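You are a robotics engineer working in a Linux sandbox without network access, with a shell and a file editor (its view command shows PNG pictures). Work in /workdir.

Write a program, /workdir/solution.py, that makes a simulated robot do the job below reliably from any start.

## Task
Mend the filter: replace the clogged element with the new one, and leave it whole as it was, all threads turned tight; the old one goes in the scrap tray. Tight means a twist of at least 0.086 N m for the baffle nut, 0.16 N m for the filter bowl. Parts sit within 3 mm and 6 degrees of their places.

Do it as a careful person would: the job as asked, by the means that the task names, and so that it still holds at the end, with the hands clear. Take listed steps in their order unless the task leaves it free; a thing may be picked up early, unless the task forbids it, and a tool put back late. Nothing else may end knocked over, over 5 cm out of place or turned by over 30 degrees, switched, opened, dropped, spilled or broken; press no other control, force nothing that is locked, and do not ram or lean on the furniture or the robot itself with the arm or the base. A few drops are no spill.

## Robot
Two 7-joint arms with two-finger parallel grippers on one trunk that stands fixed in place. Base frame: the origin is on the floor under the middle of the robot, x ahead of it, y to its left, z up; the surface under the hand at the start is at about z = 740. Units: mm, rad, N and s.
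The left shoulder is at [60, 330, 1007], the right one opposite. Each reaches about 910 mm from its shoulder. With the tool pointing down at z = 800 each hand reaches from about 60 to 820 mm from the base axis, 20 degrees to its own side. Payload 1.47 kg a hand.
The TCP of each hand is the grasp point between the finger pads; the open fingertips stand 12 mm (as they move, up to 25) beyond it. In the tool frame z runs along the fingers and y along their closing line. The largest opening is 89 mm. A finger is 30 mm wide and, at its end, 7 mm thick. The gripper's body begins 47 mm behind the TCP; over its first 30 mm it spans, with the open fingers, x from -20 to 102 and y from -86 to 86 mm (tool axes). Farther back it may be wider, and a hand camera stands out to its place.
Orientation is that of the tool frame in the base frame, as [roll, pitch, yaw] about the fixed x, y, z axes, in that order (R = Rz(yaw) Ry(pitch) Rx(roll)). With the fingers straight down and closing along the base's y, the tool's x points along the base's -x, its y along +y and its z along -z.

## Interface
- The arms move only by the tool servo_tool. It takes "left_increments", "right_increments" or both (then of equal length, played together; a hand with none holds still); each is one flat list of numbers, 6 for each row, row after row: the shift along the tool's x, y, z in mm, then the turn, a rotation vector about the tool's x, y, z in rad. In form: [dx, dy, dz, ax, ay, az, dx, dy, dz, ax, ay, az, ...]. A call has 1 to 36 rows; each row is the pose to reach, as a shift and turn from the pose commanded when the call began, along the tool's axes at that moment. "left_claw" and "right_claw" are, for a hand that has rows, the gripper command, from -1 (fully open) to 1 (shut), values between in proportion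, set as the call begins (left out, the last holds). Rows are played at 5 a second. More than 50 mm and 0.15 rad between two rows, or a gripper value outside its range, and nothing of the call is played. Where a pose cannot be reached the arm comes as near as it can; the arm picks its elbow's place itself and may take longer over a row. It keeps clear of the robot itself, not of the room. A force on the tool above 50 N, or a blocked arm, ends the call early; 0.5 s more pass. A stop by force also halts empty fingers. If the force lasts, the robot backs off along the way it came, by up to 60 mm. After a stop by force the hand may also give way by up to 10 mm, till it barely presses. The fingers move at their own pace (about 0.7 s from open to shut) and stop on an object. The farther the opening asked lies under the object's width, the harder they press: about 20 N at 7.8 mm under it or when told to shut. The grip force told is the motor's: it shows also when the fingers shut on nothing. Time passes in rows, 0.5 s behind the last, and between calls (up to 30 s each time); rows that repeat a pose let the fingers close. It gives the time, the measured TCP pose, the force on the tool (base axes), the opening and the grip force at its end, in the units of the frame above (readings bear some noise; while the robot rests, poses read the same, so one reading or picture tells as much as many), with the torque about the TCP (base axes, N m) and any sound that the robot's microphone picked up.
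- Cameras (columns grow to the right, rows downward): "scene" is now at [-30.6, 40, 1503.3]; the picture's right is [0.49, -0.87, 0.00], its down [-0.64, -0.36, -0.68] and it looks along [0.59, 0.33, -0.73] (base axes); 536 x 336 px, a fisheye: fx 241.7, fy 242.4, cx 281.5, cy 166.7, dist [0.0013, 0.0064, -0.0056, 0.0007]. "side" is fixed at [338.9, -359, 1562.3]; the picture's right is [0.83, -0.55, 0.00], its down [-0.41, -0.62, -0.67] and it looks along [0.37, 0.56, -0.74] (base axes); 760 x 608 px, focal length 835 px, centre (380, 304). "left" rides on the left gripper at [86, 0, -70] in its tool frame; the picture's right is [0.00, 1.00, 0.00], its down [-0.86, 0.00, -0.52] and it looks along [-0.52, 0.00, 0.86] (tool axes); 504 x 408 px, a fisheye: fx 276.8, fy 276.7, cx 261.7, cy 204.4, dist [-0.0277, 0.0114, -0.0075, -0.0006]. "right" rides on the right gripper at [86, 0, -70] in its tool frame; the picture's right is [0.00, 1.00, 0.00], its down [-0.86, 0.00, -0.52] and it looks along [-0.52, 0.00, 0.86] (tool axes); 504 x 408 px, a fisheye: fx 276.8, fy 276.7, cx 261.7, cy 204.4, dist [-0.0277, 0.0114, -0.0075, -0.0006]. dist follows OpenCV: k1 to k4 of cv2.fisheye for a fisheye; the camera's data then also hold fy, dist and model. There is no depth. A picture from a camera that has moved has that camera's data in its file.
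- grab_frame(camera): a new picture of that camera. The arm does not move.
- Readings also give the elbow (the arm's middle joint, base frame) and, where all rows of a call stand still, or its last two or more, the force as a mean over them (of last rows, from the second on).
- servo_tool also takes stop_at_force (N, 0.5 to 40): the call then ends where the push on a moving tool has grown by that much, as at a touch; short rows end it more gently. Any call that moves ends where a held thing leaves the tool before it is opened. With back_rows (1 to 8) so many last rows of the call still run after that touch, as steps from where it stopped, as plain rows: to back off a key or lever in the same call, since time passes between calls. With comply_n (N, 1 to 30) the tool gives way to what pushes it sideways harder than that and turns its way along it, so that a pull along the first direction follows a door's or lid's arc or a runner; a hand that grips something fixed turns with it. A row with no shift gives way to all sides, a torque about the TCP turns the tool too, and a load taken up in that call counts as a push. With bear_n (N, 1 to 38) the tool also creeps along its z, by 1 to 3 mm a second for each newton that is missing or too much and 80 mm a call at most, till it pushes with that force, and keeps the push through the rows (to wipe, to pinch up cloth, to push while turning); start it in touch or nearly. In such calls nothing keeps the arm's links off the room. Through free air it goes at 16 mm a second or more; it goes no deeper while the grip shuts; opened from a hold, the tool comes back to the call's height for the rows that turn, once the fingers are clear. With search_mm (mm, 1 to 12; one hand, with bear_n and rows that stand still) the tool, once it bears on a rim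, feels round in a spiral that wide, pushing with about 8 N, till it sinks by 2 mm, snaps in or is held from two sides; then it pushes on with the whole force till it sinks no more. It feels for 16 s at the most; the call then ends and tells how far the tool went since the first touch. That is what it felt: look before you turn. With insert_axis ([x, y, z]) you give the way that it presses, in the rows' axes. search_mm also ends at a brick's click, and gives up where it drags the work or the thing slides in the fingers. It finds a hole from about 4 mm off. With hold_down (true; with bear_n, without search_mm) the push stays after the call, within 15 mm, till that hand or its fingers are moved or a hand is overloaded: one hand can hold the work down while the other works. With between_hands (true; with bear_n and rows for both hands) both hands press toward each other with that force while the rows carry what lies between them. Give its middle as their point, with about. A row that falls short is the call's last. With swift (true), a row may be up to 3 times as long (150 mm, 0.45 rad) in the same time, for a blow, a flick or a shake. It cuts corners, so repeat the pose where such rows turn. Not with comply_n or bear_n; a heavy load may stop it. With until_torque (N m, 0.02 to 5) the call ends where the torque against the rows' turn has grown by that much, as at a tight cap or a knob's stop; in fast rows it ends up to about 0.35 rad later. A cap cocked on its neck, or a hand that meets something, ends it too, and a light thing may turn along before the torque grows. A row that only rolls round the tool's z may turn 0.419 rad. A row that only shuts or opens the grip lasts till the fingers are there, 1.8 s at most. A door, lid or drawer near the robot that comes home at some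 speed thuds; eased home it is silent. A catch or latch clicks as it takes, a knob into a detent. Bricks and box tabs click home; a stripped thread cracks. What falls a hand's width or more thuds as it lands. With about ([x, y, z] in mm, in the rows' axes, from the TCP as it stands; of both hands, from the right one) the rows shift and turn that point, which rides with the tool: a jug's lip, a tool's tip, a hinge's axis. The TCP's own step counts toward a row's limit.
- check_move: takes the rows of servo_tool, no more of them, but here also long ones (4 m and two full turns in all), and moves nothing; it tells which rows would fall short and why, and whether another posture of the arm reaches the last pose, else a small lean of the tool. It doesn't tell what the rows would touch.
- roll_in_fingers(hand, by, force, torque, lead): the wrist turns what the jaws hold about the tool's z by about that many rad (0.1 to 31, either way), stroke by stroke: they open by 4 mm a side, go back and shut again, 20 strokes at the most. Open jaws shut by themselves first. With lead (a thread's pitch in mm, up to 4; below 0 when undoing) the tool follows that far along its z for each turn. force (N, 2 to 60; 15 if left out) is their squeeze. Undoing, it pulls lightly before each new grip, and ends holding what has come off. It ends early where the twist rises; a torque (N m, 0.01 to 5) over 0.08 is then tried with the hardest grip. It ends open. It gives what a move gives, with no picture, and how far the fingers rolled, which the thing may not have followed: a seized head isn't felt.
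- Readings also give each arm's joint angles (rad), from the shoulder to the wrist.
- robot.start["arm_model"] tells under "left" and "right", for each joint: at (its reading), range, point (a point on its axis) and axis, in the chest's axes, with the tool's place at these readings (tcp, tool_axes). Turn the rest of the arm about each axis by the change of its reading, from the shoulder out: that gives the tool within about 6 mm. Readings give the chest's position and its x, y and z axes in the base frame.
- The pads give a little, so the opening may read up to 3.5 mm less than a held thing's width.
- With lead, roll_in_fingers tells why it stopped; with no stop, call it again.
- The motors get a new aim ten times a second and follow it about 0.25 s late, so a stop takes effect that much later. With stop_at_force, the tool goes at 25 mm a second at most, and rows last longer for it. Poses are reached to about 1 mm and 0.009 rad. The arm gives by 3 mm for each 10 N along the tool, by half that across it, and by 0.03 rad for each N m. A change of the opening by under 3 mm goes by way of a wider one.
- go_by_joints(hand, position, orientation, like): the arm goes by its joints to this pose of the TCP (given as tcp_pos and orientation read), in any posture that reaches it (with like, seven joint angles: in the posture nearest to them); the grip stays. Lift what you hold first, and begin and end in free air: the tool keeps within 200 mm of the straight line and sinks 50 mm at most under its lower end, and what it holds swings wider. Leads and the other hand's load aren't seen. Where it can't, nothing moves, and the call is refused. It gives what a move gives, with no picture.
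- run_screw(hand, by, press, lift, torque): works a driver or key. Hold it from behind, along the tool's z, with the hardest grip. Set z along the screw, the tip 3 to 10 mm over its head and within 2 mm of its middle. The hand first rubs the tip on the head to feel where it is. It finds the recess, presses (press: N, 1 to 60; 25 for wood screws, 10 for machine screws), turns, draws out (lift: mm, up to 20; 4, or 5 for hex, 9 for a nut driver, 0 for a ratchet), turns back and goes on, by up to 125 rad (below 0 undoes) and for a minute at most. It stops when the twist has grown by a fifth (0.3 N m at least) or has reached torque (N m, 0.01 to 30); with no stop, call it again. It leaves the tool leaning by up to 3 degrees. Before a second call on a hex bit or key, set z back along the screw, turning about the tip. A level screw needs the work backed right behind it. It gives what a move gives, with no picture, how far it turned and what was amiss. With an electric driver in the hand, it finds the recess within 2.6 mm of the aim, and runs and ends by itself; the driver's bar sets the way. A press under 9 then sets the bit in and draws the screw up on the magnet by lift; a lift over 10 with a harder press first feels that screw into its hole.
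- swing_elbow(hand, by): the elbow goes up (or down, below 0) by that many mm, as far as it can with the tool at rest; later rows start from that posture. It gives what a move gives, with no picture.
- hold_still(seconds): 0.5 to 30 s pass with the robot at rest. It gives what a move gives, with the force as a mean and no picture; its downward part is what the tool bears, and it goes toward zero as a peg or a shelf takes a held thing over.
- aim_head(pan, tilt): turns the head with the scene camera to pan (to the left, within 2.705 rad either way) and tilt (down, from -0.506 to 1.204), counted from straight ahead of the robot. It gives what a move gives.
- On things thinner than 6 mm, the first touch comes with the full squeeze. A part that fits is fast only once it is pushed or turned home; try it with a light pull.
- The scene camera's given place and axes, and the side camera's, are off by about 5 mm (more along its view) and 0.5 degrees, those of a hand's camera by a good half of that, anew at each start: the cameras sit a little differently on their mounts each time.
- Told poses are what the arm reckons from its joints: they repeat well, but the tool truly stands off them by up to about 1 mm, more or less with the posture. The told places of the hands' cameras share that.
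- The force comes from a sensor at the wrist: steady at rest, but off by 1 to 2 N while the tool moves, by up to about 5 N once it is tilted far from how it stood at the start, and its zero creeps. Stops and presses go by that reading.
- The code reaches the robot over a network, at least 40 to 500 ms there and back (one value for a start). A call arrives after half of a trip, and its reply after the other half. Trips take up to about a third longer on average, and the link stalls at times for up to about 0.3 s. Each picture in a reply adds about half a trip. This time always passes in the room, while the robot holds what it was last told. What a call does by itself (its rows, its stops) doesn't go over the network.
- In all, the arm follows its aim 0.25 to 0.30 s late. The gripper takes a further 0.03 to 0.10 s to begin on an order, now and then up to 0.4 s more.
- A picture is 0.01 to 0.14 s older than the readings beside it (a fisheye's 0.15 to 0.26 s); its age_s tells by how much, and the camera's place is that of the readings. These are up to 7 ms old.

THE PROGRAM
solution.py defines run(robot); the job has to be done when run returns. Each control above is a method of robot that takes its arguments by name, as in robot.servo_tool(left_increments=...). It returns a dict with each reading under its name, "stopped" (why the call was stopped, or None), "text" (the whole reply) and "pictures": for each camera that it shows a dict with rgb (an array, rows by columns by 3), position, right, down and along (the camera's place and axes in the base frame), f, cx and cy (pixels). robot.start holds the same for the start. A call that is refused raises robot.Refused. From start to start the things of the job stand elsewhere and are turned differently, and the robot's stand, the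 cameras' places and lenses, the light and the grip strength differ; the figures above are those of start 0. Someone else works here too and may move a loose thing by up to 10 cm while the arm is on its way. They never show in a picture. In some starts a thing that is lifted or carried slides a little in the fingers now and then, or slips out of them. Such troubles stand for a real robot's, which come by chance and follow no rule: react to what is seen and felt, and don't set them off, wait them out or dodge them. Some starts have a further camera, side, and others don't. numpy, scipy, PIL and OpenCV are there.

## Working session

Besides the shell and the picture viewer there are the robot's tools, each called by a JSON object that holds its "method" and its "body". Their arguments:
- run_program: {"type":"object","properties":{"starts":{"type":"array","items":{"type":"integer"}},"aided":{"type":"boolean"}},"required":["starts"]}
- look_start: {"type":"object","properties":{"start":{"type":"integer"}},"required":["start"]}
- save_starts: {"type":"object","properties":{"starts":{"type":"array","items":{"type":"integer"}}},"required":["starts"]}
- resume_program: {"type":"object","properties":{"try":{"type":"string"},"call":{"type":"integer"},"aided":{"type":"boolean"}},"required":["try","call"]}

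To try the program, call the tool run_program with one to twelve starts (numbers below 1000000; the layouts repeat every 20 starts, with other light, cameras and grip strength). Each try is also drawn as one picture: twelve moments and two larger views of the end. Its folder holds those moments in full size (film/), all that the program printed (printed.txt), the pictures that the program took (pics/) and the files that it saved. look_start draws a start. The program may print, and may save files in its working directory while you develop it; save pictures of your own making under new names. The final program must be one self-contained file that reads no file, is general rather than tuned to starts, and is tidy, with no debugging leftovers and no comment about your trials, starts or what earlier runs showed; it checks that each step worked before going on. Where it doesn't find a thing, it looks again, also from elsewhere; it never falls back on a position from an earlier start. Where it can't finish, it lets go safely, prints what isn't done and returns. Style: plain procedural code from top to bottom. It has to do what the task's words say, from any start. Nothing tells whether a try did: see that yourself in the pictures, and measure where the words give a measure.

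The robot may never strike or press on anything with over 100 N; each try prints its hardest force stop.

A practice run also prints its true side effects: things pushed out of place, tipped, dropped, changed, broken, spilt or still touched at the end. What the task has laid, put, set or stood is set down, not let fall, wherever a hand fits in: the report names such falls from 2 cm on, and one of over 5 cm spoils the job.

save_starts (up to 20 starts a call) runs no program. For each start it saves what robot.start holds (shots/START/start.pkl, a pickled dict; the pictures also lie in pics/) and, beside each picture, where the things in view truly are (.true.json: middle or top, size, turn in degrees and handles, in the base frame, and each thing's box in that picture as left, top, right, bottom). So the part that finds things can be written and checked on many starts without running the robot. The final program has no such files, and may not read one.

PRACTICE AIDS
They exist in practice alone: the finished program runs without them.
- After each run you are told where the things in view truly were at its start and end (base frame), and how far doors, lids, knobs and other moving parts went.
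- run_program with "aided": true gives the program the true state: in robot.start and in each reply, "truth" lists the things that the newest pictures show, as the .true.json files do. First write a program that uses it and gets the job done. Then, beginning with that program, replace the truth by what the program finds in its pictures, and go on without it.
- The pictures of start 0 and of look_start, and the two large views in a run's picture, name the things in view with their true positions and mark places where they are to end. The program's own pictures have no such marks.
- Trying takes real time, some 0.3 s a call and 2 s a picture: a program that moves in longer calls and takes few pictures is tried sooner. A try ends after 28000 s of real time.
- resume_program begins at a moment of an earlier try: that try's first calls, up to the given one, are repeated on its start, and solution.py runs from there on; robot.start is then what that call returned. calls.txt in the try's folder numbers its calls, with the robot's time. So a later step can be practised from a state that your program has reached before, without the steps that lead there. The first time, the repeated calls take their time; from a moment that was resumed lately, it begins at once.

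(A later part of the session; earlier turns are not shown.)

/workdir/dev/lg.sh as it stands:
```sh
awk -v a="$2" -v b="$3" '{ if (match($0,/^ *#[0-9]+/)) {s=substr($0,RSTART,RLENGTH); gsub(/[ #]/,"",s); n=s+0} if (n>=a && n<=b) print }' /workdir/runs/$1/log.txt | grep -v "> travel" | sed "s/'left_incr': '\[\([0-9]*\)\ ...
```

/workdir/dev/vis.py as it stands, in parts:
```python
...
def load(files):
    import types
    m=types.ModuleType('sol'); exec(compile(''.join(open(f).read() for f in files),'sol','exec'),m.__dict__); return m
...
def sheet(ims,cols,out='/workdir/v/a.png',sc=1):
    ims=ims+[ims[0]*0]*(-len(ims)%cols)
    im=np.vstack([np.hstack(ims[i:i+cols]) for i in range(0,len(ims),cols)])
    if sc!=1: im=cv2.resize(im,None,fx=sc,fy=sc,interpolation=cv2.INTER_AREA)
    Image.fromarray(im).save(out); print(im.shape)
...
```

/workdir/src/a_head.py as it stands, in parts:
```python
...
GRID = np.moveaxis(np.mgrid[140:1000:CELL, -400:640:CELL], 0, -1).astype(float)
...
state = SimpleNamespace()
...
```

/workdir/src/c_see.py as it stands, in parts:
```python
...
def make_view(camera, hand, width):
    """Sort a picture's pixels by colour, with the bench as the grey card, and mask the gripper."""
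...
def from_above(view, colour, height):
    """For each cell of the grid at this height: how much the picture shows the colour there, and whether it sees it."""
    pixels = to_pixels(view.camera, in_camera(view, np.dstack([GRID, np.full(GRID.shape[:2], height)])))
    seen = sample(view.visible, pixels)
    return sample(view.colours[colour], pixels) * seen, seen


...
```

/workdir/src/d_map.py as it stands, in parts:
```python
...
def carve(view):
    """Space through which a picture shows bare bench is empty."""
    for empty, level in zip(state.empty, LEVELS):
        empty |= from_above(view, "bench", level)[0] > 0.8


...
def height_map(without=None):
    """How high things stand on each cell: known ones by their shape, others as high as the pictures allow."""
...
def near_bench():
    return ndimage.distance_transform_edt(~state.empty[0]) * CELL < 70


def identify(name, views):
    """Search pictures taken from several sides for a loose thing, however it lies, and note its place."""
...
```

View /workdir/runs/011_start2/film.png

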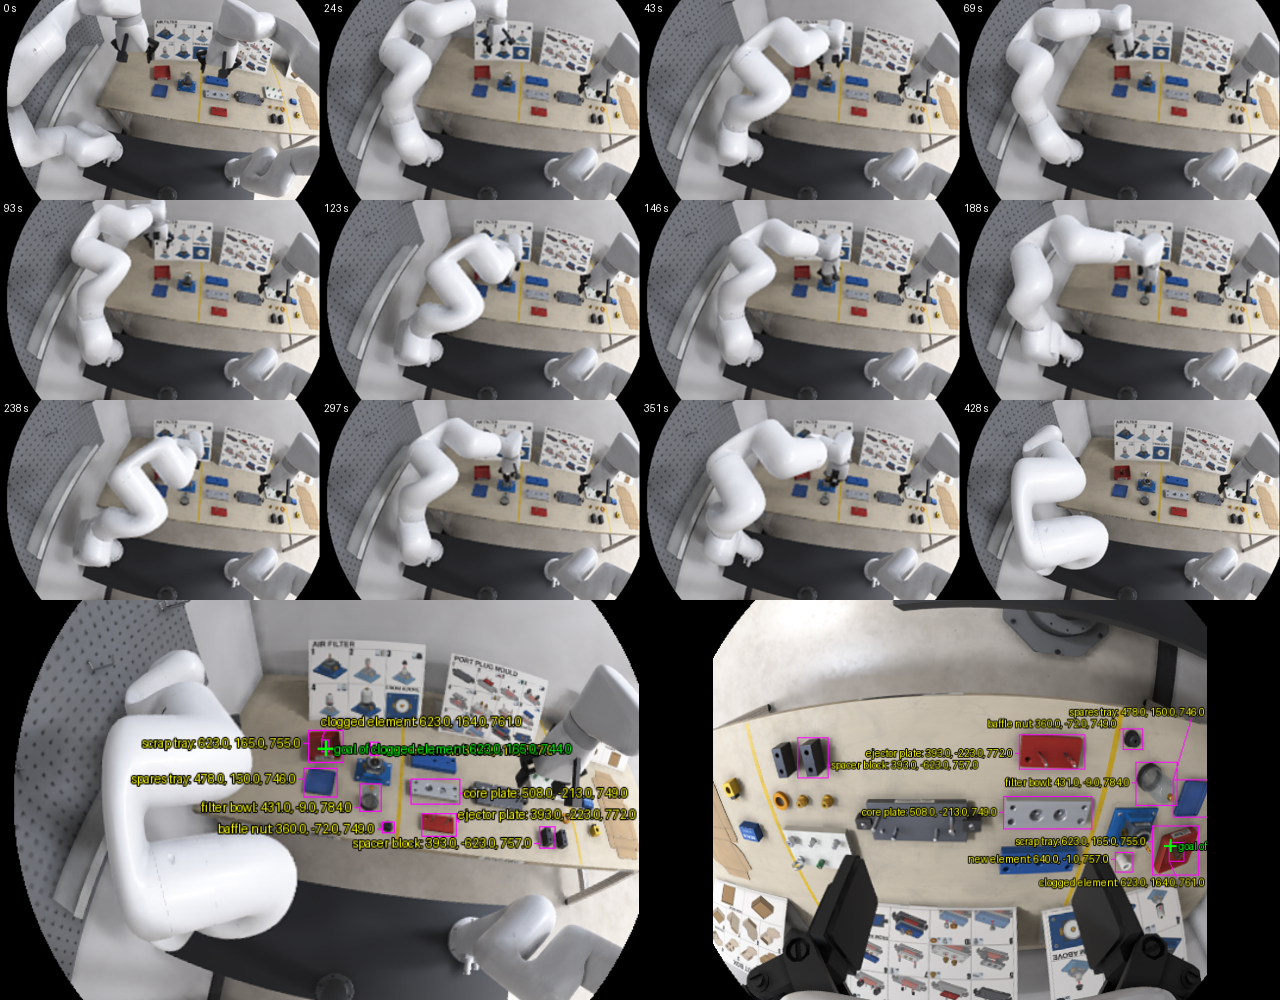

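```bash
cd /workdir; cat >> dev/vis.py <<'E'
def sol(): return load(sorted(glob.glob('/workdir/src/[a-f]_*.py')))
def session(S,run):
    L=pickle.load(open(f'/workdir/runs/{run}/log.pkl','rb')); vars(S.state).update(pickle.load(open(f'/workdir/runs/{run}/state.pkl','rb')))
    st=S.state; st.empty=np.zeros((len(S.LEVELS)-1,*S.GRID.shape[:2]),st.empty.dtype); st.places={S.FILTER:st.places[S.FILTER]}
    return L,lambda i:S.make_view(L[i]['pic'],L[i]['hand'],L[i]['w'])
def heat(a,hi):
    return cv2.resize(cv2.applyColorMap(np.clip(a*255./hi,0,255).astype('u1'),cv2.COLORMAP_TURBO)[::-1,::-1,::-1],None,fx=1.8,fy=1.8,interpolation=cv2.INTER_NEAREST)
E
cat > /tmp/a.py <<'E'
import sys; sys.path.insert(0,'/workdir/dev')
from vis import *
from scipy import ndimage
S=sol(); st=S.state; ims=[]
for run in ('011_start2','011_start16','011_start13'):
    L,view=session(S,run); V=[view(i) for i in range(8)]
    for v in V: S.carve(v)
    shown,seen=np.sum([S.from_above(v,'white',17) for v in V[:4]],0); patch=(shown/(seen+.3))**2; size=6
    score=(ndimage.gaussian_filter(patch,.35*size)-ndimage.gaussian_filter(patch,.8*size))*S.near_bench()
    S.identify(S.TRAY,V[:4])
    ims+=[heat(np.sqrt(S.height_map()),17),heat(patch,1),heat(score,.3),heat(seen,4)]
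sheet(ims,4)
E
python3 /tmp/a.py;  sh dev/lg.sh 011_start14 314 323 170; sh dev/lg.sh 011_start2 195 196 190
```

```text
(1161, 1872, 3)
#314 {12} t 621.0 [598.0 -10.1 95.89] y-2.27 F [0.3 -0.2 -0.2] M 0.14 w 50.7 q [0.8 0.7 1.3] [238 316 111] IN [0 0 8] 0 
#315 {12} t 622.0 [598.0 -10.1 95.89] y-2.32 F [0.5 -0.1 -0.4] M 0.17 w 50.7 q [0.8 0.7 1.2] [237 317 112] IN [0 0 8] 0 
#316 {12} t 623.0 [598.0 -10.1 95.79] y-2.37 F [0.3 -0.7 -0.3] M 0.19 w 50.7 q [0.8 0.7 1.2] [237 318 112] IN [0 0 8] 0 
#317 {12} t 624.0 [598.0 -10.1 95.79] y-2.41 F [-0.2 -0.3 -0.5] M 0.23 w 50.7 q [0.8 0.7 1.1] [236 319 112] IN [0 0 8] 0 
#318 {12} t 625.0 [598.0 -10.1 95.69] y-2.46 F [0.2 -0.4 -0.1] M 0.26 w 50.7 q [0.8 0.7 1.1] [236 320 111] IN [0 0 8] 0 
#319 {12} t 626.1 [598.0 -10.1 95.69] y-2.51 F [0.1 0.1 -0.1] M 0.29 w 50.7 q [0.8 0.7 1.1] [235 321 111] IN [0 0 8] 0 
#320 {12} t 627.1 [598.0 -10.1 95.69] y-2.56 F [-0.1 -0.6 -0.2] M 0.3 w 50.7 q [0.8 0.7 1. ] [234 323 112] IN [0 0 8] 0 
#321 {12} t 628.2 [598.2 -10.0 95.59] y-2.61 F [-0.2 -0.6 -0.5] M 0.3 w 50.7 q [0.8 0.7 1. ] [234 323 112] IN [0 0 8] 0 
#322 {12} t 629.2 [598.5 -9.6 95.59] y-2.65 F [1.9 -0.4 -0.2] M 0.52 w 50.7 q [0.8 0.7 0.9] [233 325 112] IN [-1  0  7] 0 
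< tighten True 
< screw_on True 
#323 {6 claw: -0.45} t 630.2 [598.0 -10.2 95.79] y-2.67 F [0.0 -0.2 -0.2] M 0.0 w 64.7 q [0.8 0.7 0.9] [233 325 112]  
> feel_top filter bowl
#195 {54} t 425.7 [334.1 325.7 170.29] y-1.85 F [0.3 -0.1 -0.4] M 0.01 w 39.3 q [1.9 0.9 0.4] [373 252 408]  row 8 the arm was blocked; the commanded pose is no
X [the left wrist leant on something up to 17 N]
Stopped: stopped in row 8 the arm was blocked; the commanded pose is now the measured one. Not done: install the new element install the baffle nut install the filter bowl
> withdraw
#196 {12 claw: -1.0} t 427.6 [334.0 325.8 249.49] y-1.85 F [0.3 -0.3 -0.4] M 0.01 w 88.8 q [1.9 0.9 0.5] [373 246 415]  
```

View /workdir/v/a.png

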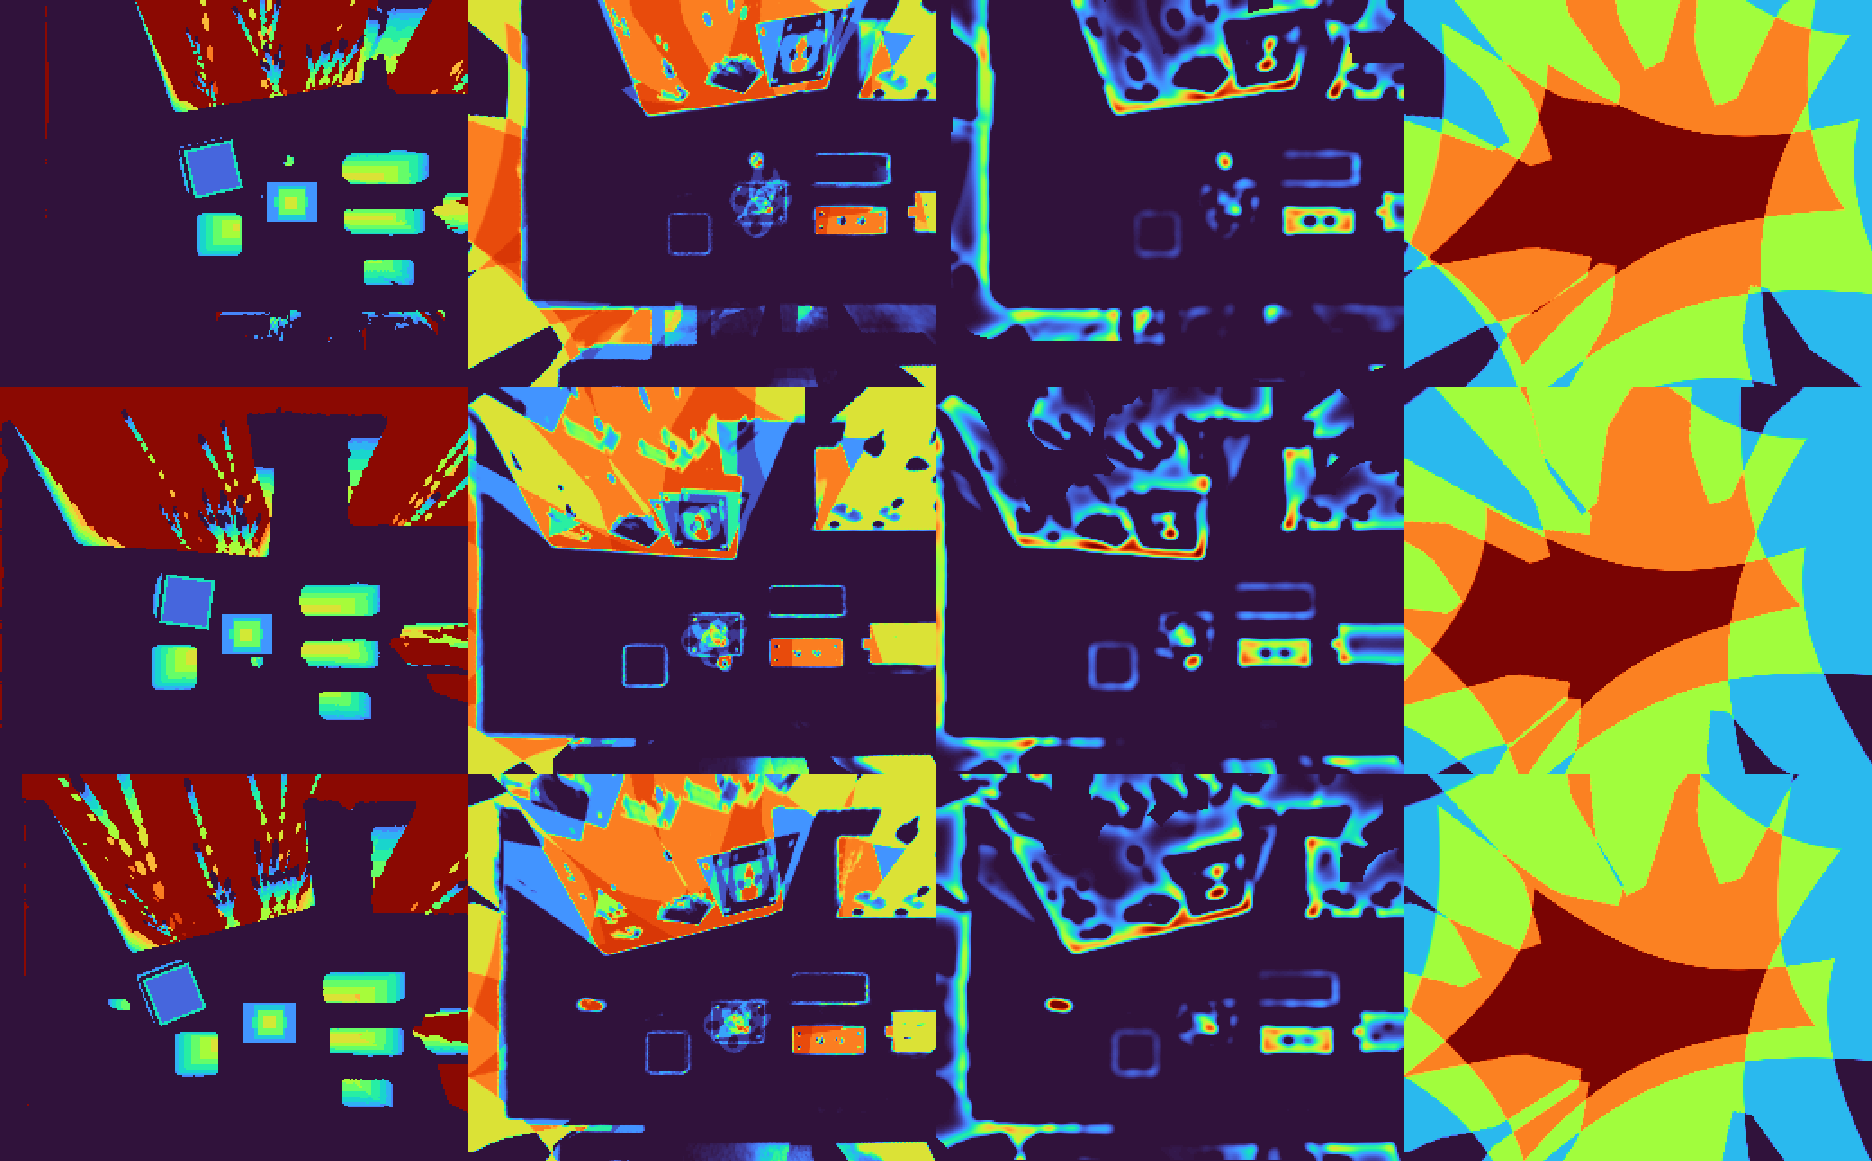

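```bash
cd /workdir && cat dev/build.sh && wc -l src/*.py && cat src/a_head.py src/b_arm.py
```

```text
cd /workdir; cat src/[a-f]_*.py > solution.py
if [ -n "$1" ]; then cat dev/wrap.py >> solution.py; shift; for f in "$@"; do cat $f >> solution.py; done; fi
python3 -c "import solution"; wc -l solution.py
  104 src/a_head.py
  175 src/b_arm.py
  179 src/c_see.py
  168 src/d_map.py
  176 src/e_handle.py
  255 src/f_job.py
 1057 total
"""Mend the air filter with the left arm: bowl off, nut off, swap the element, nut on, bowl on.

Lengths are in mm and angles in rad; x and y are those of the base frame, z counts from the bench.
A hand pose is [x, y, z, yaw, lean]: at yaw 0 and lean 0 the fingers point down and the camera is on
the robot's side; a positive lean raises the camera. A thing's place is (middle, axes).
"""
import time
from itertools import product
from types import SimpleNamespace

import cv2
import numpy as np
from scipy import ndimage
from scipy.spatial.transform import Rotation

FILTER, TRAY = "filter", "scrap tray"
BOWL, NUT, OLD, NEW = "filter bowl", "baffle nut", "clogged element", "new element"

# seat: height of its foot on the filter; hold: TCP above its middle; width: where it is held;
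# rests: the ways it can lie on the bench, as (tilt, height of its middle).
ELEMENT = dict(height=34, radius=12.5, seat=44, hold=22, width=25, pitch=0, rests=[(0, 17), (1.571, 12.5)])
PARTS = {
    BOWL: SimpleNamespace(height=88, radius=27.5, seat=44, hold=7, width=50.5, pitch=3, turns=2.3, tight=0.28,
                          rests=[(0, 44), (1.605, 26)]),
    NUT: SimpleNamespace(height=18, radius=15.5, seat=78, hold=21.5, width=22.7, pitch=1, turns=6, tight=0.16,
                         rests=[(0, 9), (1.87, 13), (np.pi, 9)]),
    OLD: SimpleNamespace(**ELEMENT),
    NEW: SimpleNamespace(**ELEMENT),
}
TRAY_FLOOR, TRAY_RIM = 4, 30
# The filter without its bowl, as blocks of half length, half width and height.
FILTER_BLOCKS = [(44, 57, 11), (38, 33, 23), (12, 38, 38), (28, 28, 56), (14, 14, 96)]

WIDE_OPEN = 89
CARRY = 170  # at this height the hand and what it holds pass over everything on the bench
STROKE_START, STROKE = 1.1, 4.0  # the wrist's stroke on a thread, from the bearing of the filter

# How readily a fit shifts along and turns about x, y, z, and how far its passes look for edges.
SLIDE, PERCH, TUMBLE = [5, 5, 0, 0, 0, 0.3], [5, 5, 2, 0, 0, 0.3], [5, 5, 5, 0.2, 0.2, 0.2]
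MOUNT = [3, 3, 3, 0.006, 0.006, 0.006]
FINE = (3, 2, 1, 1)

CELL = 4
GRID = np.moveaxis(np.mgrid[140:1000:CELL, -400:640:CELL], 0, -1).astype(float)
LEVELS = np.array([2, 8, 16, 26, 38, 54, 74, 100, 130, 165, 205, 250, 280])

state = SimpleNamespace()


class Stuck(Exception):
    """A step cannot be finished."""


class Slipped(Exception):
    """The held part has left the fingers."""


# ---------------------------------------------------------------- shapes

def turned(vector):
    return cv2.Rodrigues(np.asarray(vector, float))[0]


def lathe(*rings):
    """Corners of a round piece, from (radius, z) pairs."""
    around = np.arange(24) * np.pi / 12
    return np.array([[r * np.cos(a), r * np.sin(a), z] for r, z in rings for a in around])


def block(half_x, half_y, foot, top, chamfer):
    corners = [(half_x - chamfer, half_y), (half_x, half_y - chamfer)]
    return np.array([[i * x, j * y, z] for i, j, (x, y), z in product((-1, 1), (-1, 1), corners, (foot, top))])


# What a thing looks like: convex pieces, each of one colour.
LOOKS = {
    FILTER: [("blue", block(44, 57, 0, 7.5, 1.5)), ("brass", lathe((6, 123), (6, 132)))],
    TRAY: [("red", np.vstack([block(52, 52, -15, -14, 4), block(54.5, 54.5, 14, 15, 5)]))],
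    BOWL: [("clear", lathe((27, -44), (27, -30), (25, 20), (21, 30), (10, 35))),
           ("brass", lathe((6, 35), (6, 44)))],
    NUT: [("black", lathe((15.7, -9), (15.7, -7), (10.7, 9)))],
    OLD: [("brown", lathe((12.5, -17), (12.5, 17)))],
    NEW: [("white", lathe((12.5, -17), (12.5, 17)))],
}


def fingertip(width):
    """How far the fingertips stand beyond the TCP at this opening."""
    return 25 - 13 * ((width - 10) / 79) ** 2


def finger_blocks(width):
    """Pad, knuckle and link of both fingers, each as eight corners in the tool frame."""
    inner, tip = width / 2, fingertip(width)
    levels = [(tip, inner, inner + 7), (tip - 27, inner, inner + 13), (tip - 33, inner, inner + 24),
              (-50, inner, 60 + 0.6 * inner)]
    return [np.array([[x, side * y, z] for z, *ys in pair for y in ys for x in (-15, 15)])
            for side in (-1, 1) for pair in zip(levels, levels[1:])]


def tool_axes(pose):
    return turned([0, 0, pose[3]]) @ np.diag([-1.0, 1, -1]) @ turned([0, pose[4], 0])


# ---------------------------------------------------------------- the arm's posture

def bearing(position):
    """The direction in which a point lies from the left shoulder."""
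    shoulder = state.arm["point"][0]
    return np.arctan2(position[1] - shoulder[1], position[0] - shoulder[0])


def wrapped(angle, lowest):
    return lowest + (angle - lowest) % (2 * np.pi)


def arm_chain(joints):
    """The joints' points and axes, and the tool's position and axes, at these joint angles."""
    turn, shift = np.eye(3), state.chest - state.origin
    points, axes = [], []
    for point, axis, angle in zip(state.arm["point"], state.arm["axis"], joints - state.arm["at"]):
        points.append(turn @ point + shift)
        axes.append(turn @ axis)
        step = turned(axes[-1] * angle)
        turn, shift = step @ turn, step @ (shift - points[-1]) + points[-1]
    return np.array(points), np.array(axes), turn @ state.arm["tcp"] + shift, turn @ state.arm["tool_axes"].T


def follow(joints, pose):
    """The joint angles at which the servo would arrive at a pose, the Jacobian there, and the miss in mm."""
    for _ in range(25):
        points, axes, tcp, tool = arm_chain(joints)
        jacobian = np.vstack([np.cross(axes, tcp - points).T / 1000, axes.T])
        error = np.r_[(pose[:3] - tcp) / 1000, Rotation.from_matrix(tool_axes(pose) @ tool.T).as_rotvec()]
        if np.linalg.norm(error) < 0.001:
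            return joints, jacobian, 0
        step = jacobian.T @ np.linalg.solve(jacobian @ jacobian.T + 1e-5 * np.eye(6), error)
        joints = joints + step * min(1, 0.25 / np.abs(step).max())
    return joints, jacobian, 1000 * np.linalg.norm(error)


def strain(joints):
    """How bad a posture is, in mm: sticking out toward the side wall, a low wrist, joints near their ends."""
    points, axes, _, _ = arm_chain(joints)
    shoulder, elbow, wrist = points[1] - 135 * axes[1], points[3] + 145 * axes[3], points[5] + 100 * axes[5]
    sideways = max(shoulder[1] + 60, elbow[1] + 25 + 40 * ramp(elbow[2], 500, 420), wrist[1]) - points[0, 1]
    low = max(0, 150 - min(points[5, 2], wrist[2] + 30)) + max(0, 380 - points[3, 2])
    room = np.minimum(joints - state.arm["range"][:, 0], state.arm["range"][:, 1] - joints)
    return max(0, sideways - 105) + low + 1000 * (np.maximum(0, 0.15 - room).sum() + max(0, 0.7 - joints[3]))


def strains_along(joints, route):
    strains = []
    for pose in route:
        joints, _, miss = follow(joints, pose)
        strains.append(strain(joints) + 50 * miss)
    return strains


def strain_of_reaching(pose):
    """The worst strain of coming down on a pose from carrying height, in a natural posture."""
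    heading = bearing(pose)
    natural = np.array([-heading, 0.2, 0, 2, 0, 0.9, pose[3] - np.pi - heading])
    above = at_height(pose, CARRY)
    upright = above * [1, 1, 1, 1, 0] - np.r_[60 * np.cos(heading), 60 * np.sin(heading), 0, 0, 0]
    return max(strains_along(follow(natural, upright)[0], [above, pose]))


def tuck_elbow(route):
    """With the tool at rest, swing the elbow to where the route can be followed with least strain."""
    def cost(swing):
        strains = strains_along(swing[-1], route)
        return max(*strains, *map(strain, swing)) + np.mean(strains) + 1.5 * len(swing)

    pose, start = here(), np.array(state.now["left_joint angles"])
    best, least = [start], cost([start]) - 8
    for side in (-1, 1):
        swing, way = [start], side * np.linalg.svd(follow(start, pose)[1])[2][-1]
        while len(swing) < 26 and 1.5 * len(swing) + strain(swing[-1]) < least:
            joints, jacobian, _ = follow(swing[-1] + 0.15 * way, pose)
            free = np.linalg.svd(jacobian)[2][-1]
            swing, way = swing + [joints], free * np.sign(free @ way)
            best, least = min((best, least), (swing, cost(swing)), key=lambda option: option[1])
    position, axes = state.aim
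    for joints in best[:0:-4][::-1]:
        note(state.robot.go_by_joints(hand="left", position=(position + state.origin).tolist(), like=joints.tolist(),
                                      orientation=Rotation.from_matrix(axes).as_euler("xyz").tolist()))


# ---------------------------------------------------------------- moving the hand

def measured():
    return (np.array(state.now["left_tcp_pos"]) - state.origin,
            Rotation.from_euler("xyz", state.now["left_orientation"]).as_matrix())


def here():
    """The commanded hand pose, its yaw counted along with the last joint."""
    position, axes = state.aim
    yaw = wrapped(np.arctan2(-axes[0, 1], axes[1, 1]), state.now["left_joint angles"][6] + bearing(position))
    return np.r_[position, yaw, np.arctan2(axes[2, 0], -axes[2, 2])]


def at_height(pose, height):
    return np.r_[pose[:2], height, pose[3:]]


def note(reply, aim=None):
    """Take in a move's readings and keep track of the commanded pose. Tells whether a touch or a twist ended it."""
    state.now = reply
    position, axes = state.aim = measured()
    why = reply["stopped"] or ""
    if aim and not why:
        off, tilt = position - aim[0], Rotation.from_matrix(axes @ aim[1].T).as_rotvec()
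        state.aim = (aim[0] + off * np.where(np.abs(off) > 1.2, 1, 0.25),
                     turned(tilt * np.where(np.abs(tilt) > 0.012, 1, 0.25)) @ aim[1])
    if state.held and (reply["left_width"] < 10 or "left the tool" in why):
        name, state.held = state.held, None
        raise Slipped(f"the {name} slipped out of the fingers")
    if "blocked" in why or "passed its limit" in why:
        raise Stuck(why)
    return bool(why)


def play(rows, width=None, **options):
    position, axes = state.aim
    if width is not None:
        options["left_claw"] = float(np.clip(1 - 2 * width / WIDE_OPEN, -1, 1))
    reply = state.robot.servo_tool(left_increments=np.ravel(rows).tolist(), **options)
    aim = position + axes @ rows[-1][:3], axes @ turned(rows[-1][3:])
    return note(reply, None if "bear_n" in options else aim)


def set_fingers(width):
    play(np.zeros((1, 6)), width)
    return state.now["left_width"]


def glide(goal, step=40, **options):
    """Move the hand straight to a pose, by up to step mm a row."""
    start, (position, axes) = here(), state.aim
    count = max(1, np.linalg.norm((goal - start)[:3]) / step, np.linalg.norm((goal - start)[3:]) / 0.13)
    return play([np.r_[(pose[:3] - position) @ axes, Rotation.from_matrix(axes.T @ tool_axes(pose)).as_rotvec()]
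                 for pose in np.linspace(start, goal, min(36, int(np.ceil(count))) + 1)[1:]], **options)


def roll(angle, rise=0, step=0.41, wait=0, **options):
    """Turn the upright hand about its own axis, anticlockwise from above, after wait rows at rest."""
    count = min(36 - wait, int(abs(angle) / step) + 1)
    shares = np.r_[np.zeros(wait), np.arange(1, count + 1) / count]
    return play(np.outer(shares, [0, 0, -rise, 0, 0, -angle]), **options)


def rise():
    if here()[2] < CARRY - 3:
        glide(at_height(here(), CARRY), 12 if state.held else 25)


def feel_down(pose, beyond):
    """Lower the hand till it touches, at most beyond mm under the pose. Gives the touch's height over it, or None."""
    touch = None
    for _ in range(4):
        early = here()[2] > pose[2] + 16 and glide(at_height(pose, pose[2] + 12), 4, stop_at_force=3)
        if not early and not glide(at_height(pose, pose[2] - beyond), 1.2, stop_at_force=2.5):
            return None
        before, touch = touch, measured()[0][2] - pose[2]
        if touch < 1.5 or (before is not None and before - touch < 0.7):
            break
    return touch


def clear_right_arm():
    """Put the right hand in front of its own shoulder, out of the left arm's way."""
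    axes = Rotation.from_euler("xyz", state.now["right_orientation"]).as_matrix()
    shift = (np.array([330, -350, 1080]) - state.now["right_tcp_pos"]) @ axes
    rows = np.outer(np.arange(1, 13) / 12, np.r_[shift, 0, 0, 0])
    note(state.robot.servo_tool(right_increments=rows.ravel().tolist()))
```

```bash
cd /workdir && cat src/c_see.py src/d_map.py
```

```text
# ---------------------------------------------------------------- pictures

def in_camera(view, points):
    local = (points + state.origin - view.camera["position"]) @ view.axes
    return local @ turned(state.mount[3:]).T + state.mount[:3]


def to_pixels(camera, local):
    """The fisheye's projection of points in its own axes."""
    off_axis = np.hypot(local[..., 0], local[..., 1]) + 1e-9
    angle = np.arctan2(off_axis, local[..., 2])
    scale = angle * np.polyval([*camera["dist"][::-1], 1], np.minimum(angle, 1.3) ** 2) / off_axis
    return local[..., :2] * scale[..., None] * [camera["f"], camera["fy"]] + [camera["cx"], camera["cy"]]


def sample(image, pixels):
    return cv2.remap(image, pixels.astype(np.float32), None, cv2.INTER_LINEAR)


def ramp(value, zero, one):
    return np.clip((value - zero) / (one - zero), 0, 1)


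def bench_colour(rgb):
    """The commonest colour in the upper part of a picture of the bench."""
    pixels = rgb[10:250:3, 60:-60:3].reshape(-1, 3) + 8.0
    warmth = np.log(pixels[:, 0] / pixels[:, 2])
    middle = np.median(warmth)
    for reach in (0.1, 0.06, 0.04, 0.04):
        near = np.abs(warmth - middle) < reach
        middle = np.median(warmth[near])
    return np.median(pixels[near], axis=0)


def make_view(camera, hand, width):
    """Sort a picture's pixels by colour, with the bench as the grey card, and mask the gripper."""
    relative = ((cv2.GaussianBlur(camera["rgb"].astype(float), (0, 0), 0.7) + 8) / state.bench).astype(np.float32)
    red, light, blue = np.moveaxis(np.log(relative), 2, 0)
    warm, green = red - blue, light - (red + blue) / 2
    benchlike = np.float32((np.abs(warm) < 0.1) & (light > -0.3))
    warm_around, light_around = (cv2.blur(benchlike * value, (91, 91)) / (cv2.blur(benchlike, (91, 91)) + 0.1)
                                 for value in (warm, light))
    cool = ramp(cv2.GaussianBlur(warm, (0, 0), 0.8) - np.minimum(warm_around, 0.02), -0.03, -0.09)
    plain = ramp(warm, -0.6, -0.4) * ramp(warm, 0.2, 0.1)
    bright, dark = ramp(light - light_around, 0.1, 0.25), ramp(light, -0.65, -1.0)
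    colours = dict(
        blue=ramp(warm, -0.35, -0.75),
        red=ramp(green, -0.15, -0.3) * ramp(warm, 0.1, 0.3),
        brass=ramp(warm, 0.15, 0.4) * ramp(green, 0.0, 0.1),
        brown=ramp(warm, 0.08, 0.18) * ramp(green, -0.3, -0.15) * ramp(green, 0.1, 0.04) * ramp(light, -0.2, -0.5),
        black=plain * np.maximum(dark, cool * ramp(light, -0.3, -0.6)),
        white=plain * np.maximum(bright, cool * (1 - dark)),
        clear=plain * np.maximum(cool, dark),
        bench=(1 - cool) * (1 - dark) * ramp(green, -0.1, -0.05))
    colours = {name: cv2.morphologyEx(share, cv2.MORPH_OPEN, np.ones((3, 3))) for name, share in colours.items()}
    view = SimpleNamespace(camera=camera, colours=colours,
                           axes=np.column_stack([camera["right"], camera["down"], camera["along"]]),
                           shades=np.dstack([relative[..., 1], 2 * (relative[..., 0] - relative[..., 2])]))
    view.visible = np.zeros(light.shape, np.float32)
    view.visible[4:-45, 4:-4] = 1
    for corners in finger_blocks(width):
        pixels = to_pixels(camera, in_camera(view, hand[:3] + corners @ tool_axes(hand).T))
        cv2.fillConvexPoly(view.visible, cv2.convexHull(pixels.astype(np.int32)), 0)
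    view.visible = cv2.erode(view.visible, np.ones((9, 9)))
    return view


# ---------------------------------------------------------------- finding things in pictures

def outline(view, corners, count=48):
    """Points spread over the outline of a convex piece, and their outward normals in the picture."""
    pixels = to_pixels(view.camera, in_camera(view, corners))
    first = cv2.convexHull(pixels.astype(np.float32), returnPoints=False).ravel()
    second = np.roll(first, -1)
    sides = pixels[second] - pixels[first]
    lengths = np.linalg.norm(sides, axis=1) + 1e-9
    along = (np.arange(count) + 0.5) * lengths.sum() / count
    side = np.searchsorted(np.cumsum(lengths), along)
    left = ((np.cumsum(lengths)[side] - along) / lengths[side])[:, None]
    normals = sides[side, ::-1] * [1, -1] / lengths[side, None]
    return left * corners[first[side]] + (1 - left) * corners[second[side]], normals


def match_edges(view, colour, corners, middle, reach):
    """Look up to reach mm across the outline for where the colour ends.

    Gives, for each visible point, the edge's offset in pixels, its strength, and how the point
    moves with the six freedoms of the thing and the six of the camera.
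    """
    points, normals = outline(view, corners)
    local = in_camera(view, points)
    pixels = to_pixels(view.camera, local)
    span = np.ceil(max(1.5, reach * view.camera["f"] / np.linalg.norm(local[0])) * 2) / 2
    steps = np.arange(-span - 3, span + 3.1, 0.5)
    across = pixels[:, None] + steps[:, None] * normals[:, None]
    drop = ndimage.correlate1d(sample(view.colours[colour], across), [0.2] * 5 + [0] * 3 + [-0.2] * 5)[:, 6:-6]
    slope = np.linalg.norm(np.gradient(sample(view.shades, across), axis=1), axis=2)[:, 6:-6]
    steps = steps[6:-6]
    response = np.maximum(drop, 0) * (slope + 1e-3) * np.exp(-0.5 * (steps / span) ** 2)
    best = response.argmax(axis=1)
    peak = response ** 4 * (np.abs(steps - steps[best, None]) <= 1) + 1e-20
    offsets = peak @ steps / peak.sum(axis=1)
    shift = ((to_pixels(view.camera, local[:, None] + 0.1 * np.eye(3)) - pixels[:, None]) @ normals[..., None])[..., 0] / 0.1
    world_shift = shift @ view.axes.T
    moves = np.hstack([world_shift, np.cross(points - middle, world_shift), shift, np.cross(local, shift)])
    seen = sample(view.visible, pixels[None])[0] > 0.5
    return offsets[seen], np.maximum(drop[np.arange(len(best)), best], 0)[seen], moves[seen]


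def fit(name, place, views, freedom, reaches):
    """Pull a thing's outline onto the edges in the pictures. Gives its place and the share of it that fits.

    freedom: how readily it shifts along and turns about x, y, z; six more entries free the camera's mount.
    """
    middle, axes = place
    freedom = np.r_[freedom, np.zeros(12 - len(freedom))]
    for reach in reaches:
        pieces = [[np.concatenate(column) for column in
                   zip(*(match_edges(view, colour, middle + corners @ axes.T, middle, reach) for view in views))]
                  for colour, corners in LOOKS[name]]
        offsets, strength, moves = (np.concatenate(column) for column in zip(*pieces))
        moves, change = moves * freedom, np.zeros(12)
        for tolerance in (2 * reach, reach, reach / 2):
            weighted = moves.T * strength / (1 + ((offsets - moves @ change) / tolerance) ** 2)
            change = np.linalg.solve(weighted @ moves + np.eye(12), weighted @ offsets)
        change *= freedom
        middle, axes = middle + change[:3], turned(change[3:6]) @ axes
        state.mount = state.mount + change[6:]
    shares = [np.sum(strength / (1 + (offsets / 1.2) ** 2)) / max(len(offsets), 30 * len(views))
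              for offsets, strength, _ in pieces]
    return (middle, axes), float(np.mean(shares))


def cell_of(points):
    cells = np.rint((np.asarray(points)[..., :2] - GRID[0, 0]) / CELL).astype(int)
    return tuple(np.moveaxis(np.clip(cells, 0, np.array(GRID.shape[:2]) - 1), -1, 0))


def from_above(view, colour, height):
    """For each cell of the grid at this height: how much the picture shows the colour there, and whether it sees it."""
    pixels = to_pixels(view.camera, in_camera(view, np.dstack([GRID, np.full(GRID.shape[:2], height)])))
    seen = sample(view.visible, pixels)
    return sample(view.colours[colour], pixels) * seen, seen


def likely_spots(name, views, region, count):
    """Where in the region the pictures agree on a patch of about the thing's colour and size."""
    colour, corners = LOOKS[name][0]
    size = round(np.ptp(corners[:, 0]) / CELL)
    shown, seen = np.sum([from_above(view, colour, min(25, np.ptp(corners[:, 2]) / 2)) for view in views], axis=0)
    patch = (shown / (seen + 0.3)) ** 2
    score = (ndimage.gaussian_filter(patch, 0.35 * size) - ndimage.gaussian_filter(patch, 0.8 * size)) * region
    peaks = (score == ndimage.maximum_filter(score, size)) & (score > 0.02)
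    return list(GRID[peaks][np.argsort(-score[peaks])[:count]])


def resting_places(name, xy):
    """The ways in which the thing could rest on the bench at this spot."""
    if name not in PARTS:
        height = TRAY_RIM / 2 if name == TRAY else 0
        return [(np.r_[xy, height], turned([0, 0, yaw])) for yaw in np.arange(8) * np.pi / 8]
    return [(np.r_[xy, height], turned([0, 0, yaw]) @ turned([0, tilt, 0]))
            for tilt, height in PARTS[name].rests
            for yaw in np.arange(10 if 0 < tilt < 3 else 1) * np.pi / 5]


def best_fit(name, guesses, views, freedom):
    """The best fit that can be had from these guesses of the place, as (place, share that fits)."""
    size = np.ptp(LOOKS[name][0][1][:, 0])
    rough = sorted((fit(name, place, views, freedom, (4 + size / 5, 4 + size / 7, 3 + size / 12, 4, 2))
                    for place in guesses), key=lambda found: -found[1])
    return max((fit(name, place, views, freedom, FINE) for place, _ in rough[:8]),
               key=lambda found: found[1] + 0.04 * (tilt_of(found[0]) < 0.01), default=(None, 0))


def tilt_of(place):
    return np.arccos(np.clip(place[1][2, 2], -1, 1))


# ---------------------------------------------------------------- the map of the bench

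def carve(view):
    """Space through which a picture shows bare bench is empty."""
    for empty, level in zip(state.empty, LEVELS):
        empty |= from_above(view, "bench", level)[0] > 0.8


def under_block(place, half_x, half_y):
    local = np.abs((GRID - place[0][:2]) @ place[1][:2, :2])
    return (local[..., 0] <= half_x) & (local[..., 1] <= half_y)


def under_part(name, margin):
    """The cells under a part, and the height of its top."""
    middle, axes = state.places[name]
    corners = middle + np.vstack([corners for _, corners in LOOKS[name]]) @ axes.T
    cells = np.zeros(GRID.shape[:2], np.uint8)
    cv2.fillConvexPoly(cells, cv2.convexHull(np.column_stack(cell_of(corners)[::-1]).astype(np.int32)), 1)
    return ndimage.maximum_filter(cells, 1 + 2 * (margin // CELL)) > 0, corners[:, 2].max()


def height_map(without=None):
    """How high things stand on each cell: known ones by their shape, others as high as the pictures allow."""
    heights = np.r_[0, LEVELS[1:]][np.cumprod(~state.empty, axis=0).sum(axis=0)].astype(float)
    heights[~np.maximum.accumulate(state.empty[0], axis=0)] = 0  # short of the bench's front edge
    parts = [name for name in PARTS if name in state.places]
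    shapes = [under_part(name, 0) for name in parts if name != without]
    for name in parts:
        heights[under_part(name, 8)[0]] = 0
    if FILTER in state.places:
        heights[under_block(state.places[FILTER], 52, 65)] = 0
        shapes += [(under_block(state.places[FILTER], x, y), top) for x, y, top in FILTER_BLOCKS]
    if TRAY in state.places:
        whole, floor = under_block(state.places[TRAY], 55, 55), under_block(state.places[TRAY], 49, 49)
        heights[under_block(state.places[TRAY], 63, 63)] = 0
        shapes += [(floor, TRAY_FLOOR), (whole & ~floor, TRAY_RIM)]
    for cells, top in shapes:
        heights[cells] = np.maximum(heights[cells], top)
    return heights


def hand_points(width):
    """Points all through the fingers, the gripper's body, the camera and the wrist, in the tool frame."""
    spread = np.array([np.kron(np.kron([1 - a, a], [1 - b, b]), [1 - c, c])
                       for a, b, c in product(np.linspace(0, 1, 6), repeat=3)])
    half = 60 + 0.3 * width
    boxes = [((-20, 20), (-half, half), (-77, -47)), ((20, 102), (-32, 32), (-95, -47))]
    solids = finger_blocks(width) + [np.array(list(product(*box))) for box in boxes]
    return np.vstack([spread @ corners for corners in solids]
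                     + [lathe((42, -77), (45, -110), (50, -150), (55, -200), (60, -250), (60, -300))])


def clearance(pose, points, heights):
    world = pose[:3] + points @ tool_axes(pose).T
    return np.min(world[:, 2] - heights[cell_of(world)])


def choose_pose(options, width, without):
    """Of (cost, pose) options, the pose that the arm reaches easily and that leaves the hand most room."""
    heights, points = height_map(without), hand_points(width)
    swollen = [(weight, ndimage.maximum_filter(heights, size)) for weight, size in ((30, 1), (5, 3), (2, 5), (1, 9))]
    options = sorted(((cost + sum(weight * np.clip(1 - clearance(pose, points, higher), 0, 10)
                                  for weight, higher in swollen), pose) for cost, pose in options),
                     key=lambda option: option[0])
    best, least = None, 450
    for cost, pose in options:
        if cost < least:
            best, least = min((best, least), (pose, cost + max(0, strain_of_reaching(pose) - 40)),
                              key=lambda option: option[1])
    if best is None:
        raise Stuck(f"the hand has no room or reach for the {without}")
    return best


def travel(goal, then=()):
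    """Rise and cross over to above the goal, in a posture that suits it and the poses to follow."""
    rise()
    heights, points = height_map(), hand_points(state.now["left_width"])
    start, end = here(), at_height(goal, max(goal[2], CARRY))
    way = np.linspace(start, end, 21)
    lift = np.clip(max(10 - clearance(pose, points, heights) for pose in way[1:-1]), 0, 120)
    if lift > 3 and min(start[2], end[2]) < LEVELS[-1]:
        glide(start + [0, 0, lift, 0, 0])
        way[:, 2] += lift
    legs = int(max(np.linalg.norm((end - start)[:3]) / 130, np.linalg.norm((end - start)[3:]) / 2.2)) + 1
    route = np.linspace(way[0], way[-1], 4 * legs + 1)[1:].reshape(legs, 4, 5)
    for number, leg in enumerate(route, 1):
        tuck_elbow([*leg, goal, *then] if number == legs else leg)
        glide(leg[-1], 25 if state.held else 35)
    if way[-1, 2] > end[2]:
        glide(end)


# ---------------------------------------------------------------- looking

def look():
    time.sleep(0.35)  # the picture is older than the readings, so let the arm come to rest
    camera = state.robot.grab_frame(camera="left")["pictures"]["left"]
    if state.bench is None:
        state.bench = bench_colour(camera["rgb"])
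    return make_view(camera, here(), state.now["left_width"])


def look_from(xy, height, turn):
    """Look with the hand over a point, or as near to that as the arm comes with ease."""
    shoulder, heading = state.arm["point"][0, :2], min(bearing(xy), -0.05)
    distance = np.clip(np.linalg.norm(xy - shoulder), 380, 600)
    travel(np.r_[shoulder + distance * np.array([np.cos(heading), np.sin(heading)]), height, heading + turn, 0])
    return look()


def near_bench():
    return ndimage.distance_transform_edt(~state.empty[0]) * CELL < 70


def identify(name, views):
    """Search pictures taken from several sides for a loose thing, however it lies, and note its place."""
    spots = likely_spots(name, views, near_bench() & ~under_block(state.places[FILTER], 30, 30), 5)
    place, share = best_fit(name, [guess for xy in spots for guess in resting_places(name, xy)], views, SLIDE)
    if name in PARTS and share < 0.75:
        raised = [(middle + [0, 0, 6], axes) for xy in spots for middle, axes in resting_places(name, xy)]
        for freedom in (PERCH, TUMBLE):
            other, other_share = best_fit(name, raised, views, freedom)
            if other_share > share + 0.07 and 5 < other[0][2] < 65:
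                place, share = other, other_share
    if share > 0.55:
        state.places[name] = place
    return share > 0.55


def find(name, near):
    """Look for a loose thing near a point, then from further and further off."""
    state.places.pop(name, None)
    around = state.places[FILTER][0][:2] + list(product((-130, 90), (-170, 0, 170, 340)))
    for xy in [near, *sorted(around, key=lambda other: np.linalg.norm(other - near)), near]:
        views = [look_from(xy + shift, 230, turn) for shift, turn in (((0, 50), 0.8), ((0, -30), 2.1), ((0, 20), 3.4))]
        for view in views:
            carve(view)
        if identify(name, views):
            return
    raise Stuck(f"the {name} is nowhere to be seen")


def still_there(name):
    """Take a picture and follow loose things that have been shifted. Tells whether this one is where it was."""
    view, before, seen = look(), state.places[name], set()
    carve(view)
    for thing, (middle, axes) in list(state.places.items()):
        if thing == FILTER:
            continue
        place, share = fit(thing, (middle, axes), [view], SLIDE, (5, *FINE))
        if share < 0.45:
            spots = likely_spots(thing, [view], near_bench() & (np.linalg.norm(GRID - middle[:2], axis=2) < 130), 3)
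            place, share = best_fit(thing, [(np.r_[xy, middle[2]], axes) for xy in spots], [view], SLIDE)
            gone = np.mean(from_above(view, "bench", middle[2])[0][np.linalg.norm(GRID - middle[:2], axis=2) < 8]) > 0.5
            if share > 0.65 and (gone or thing == name):
                state.places[thing] = place
                seen.add(thing)
        elif thing == name:
            state.places[thing] = place
            seen.add(thing)
    if name not in seen:
        find(name, before[0][:2])
        return False
    return np.linalg.norm(state.places[name][0] - before[0]) < 3
```

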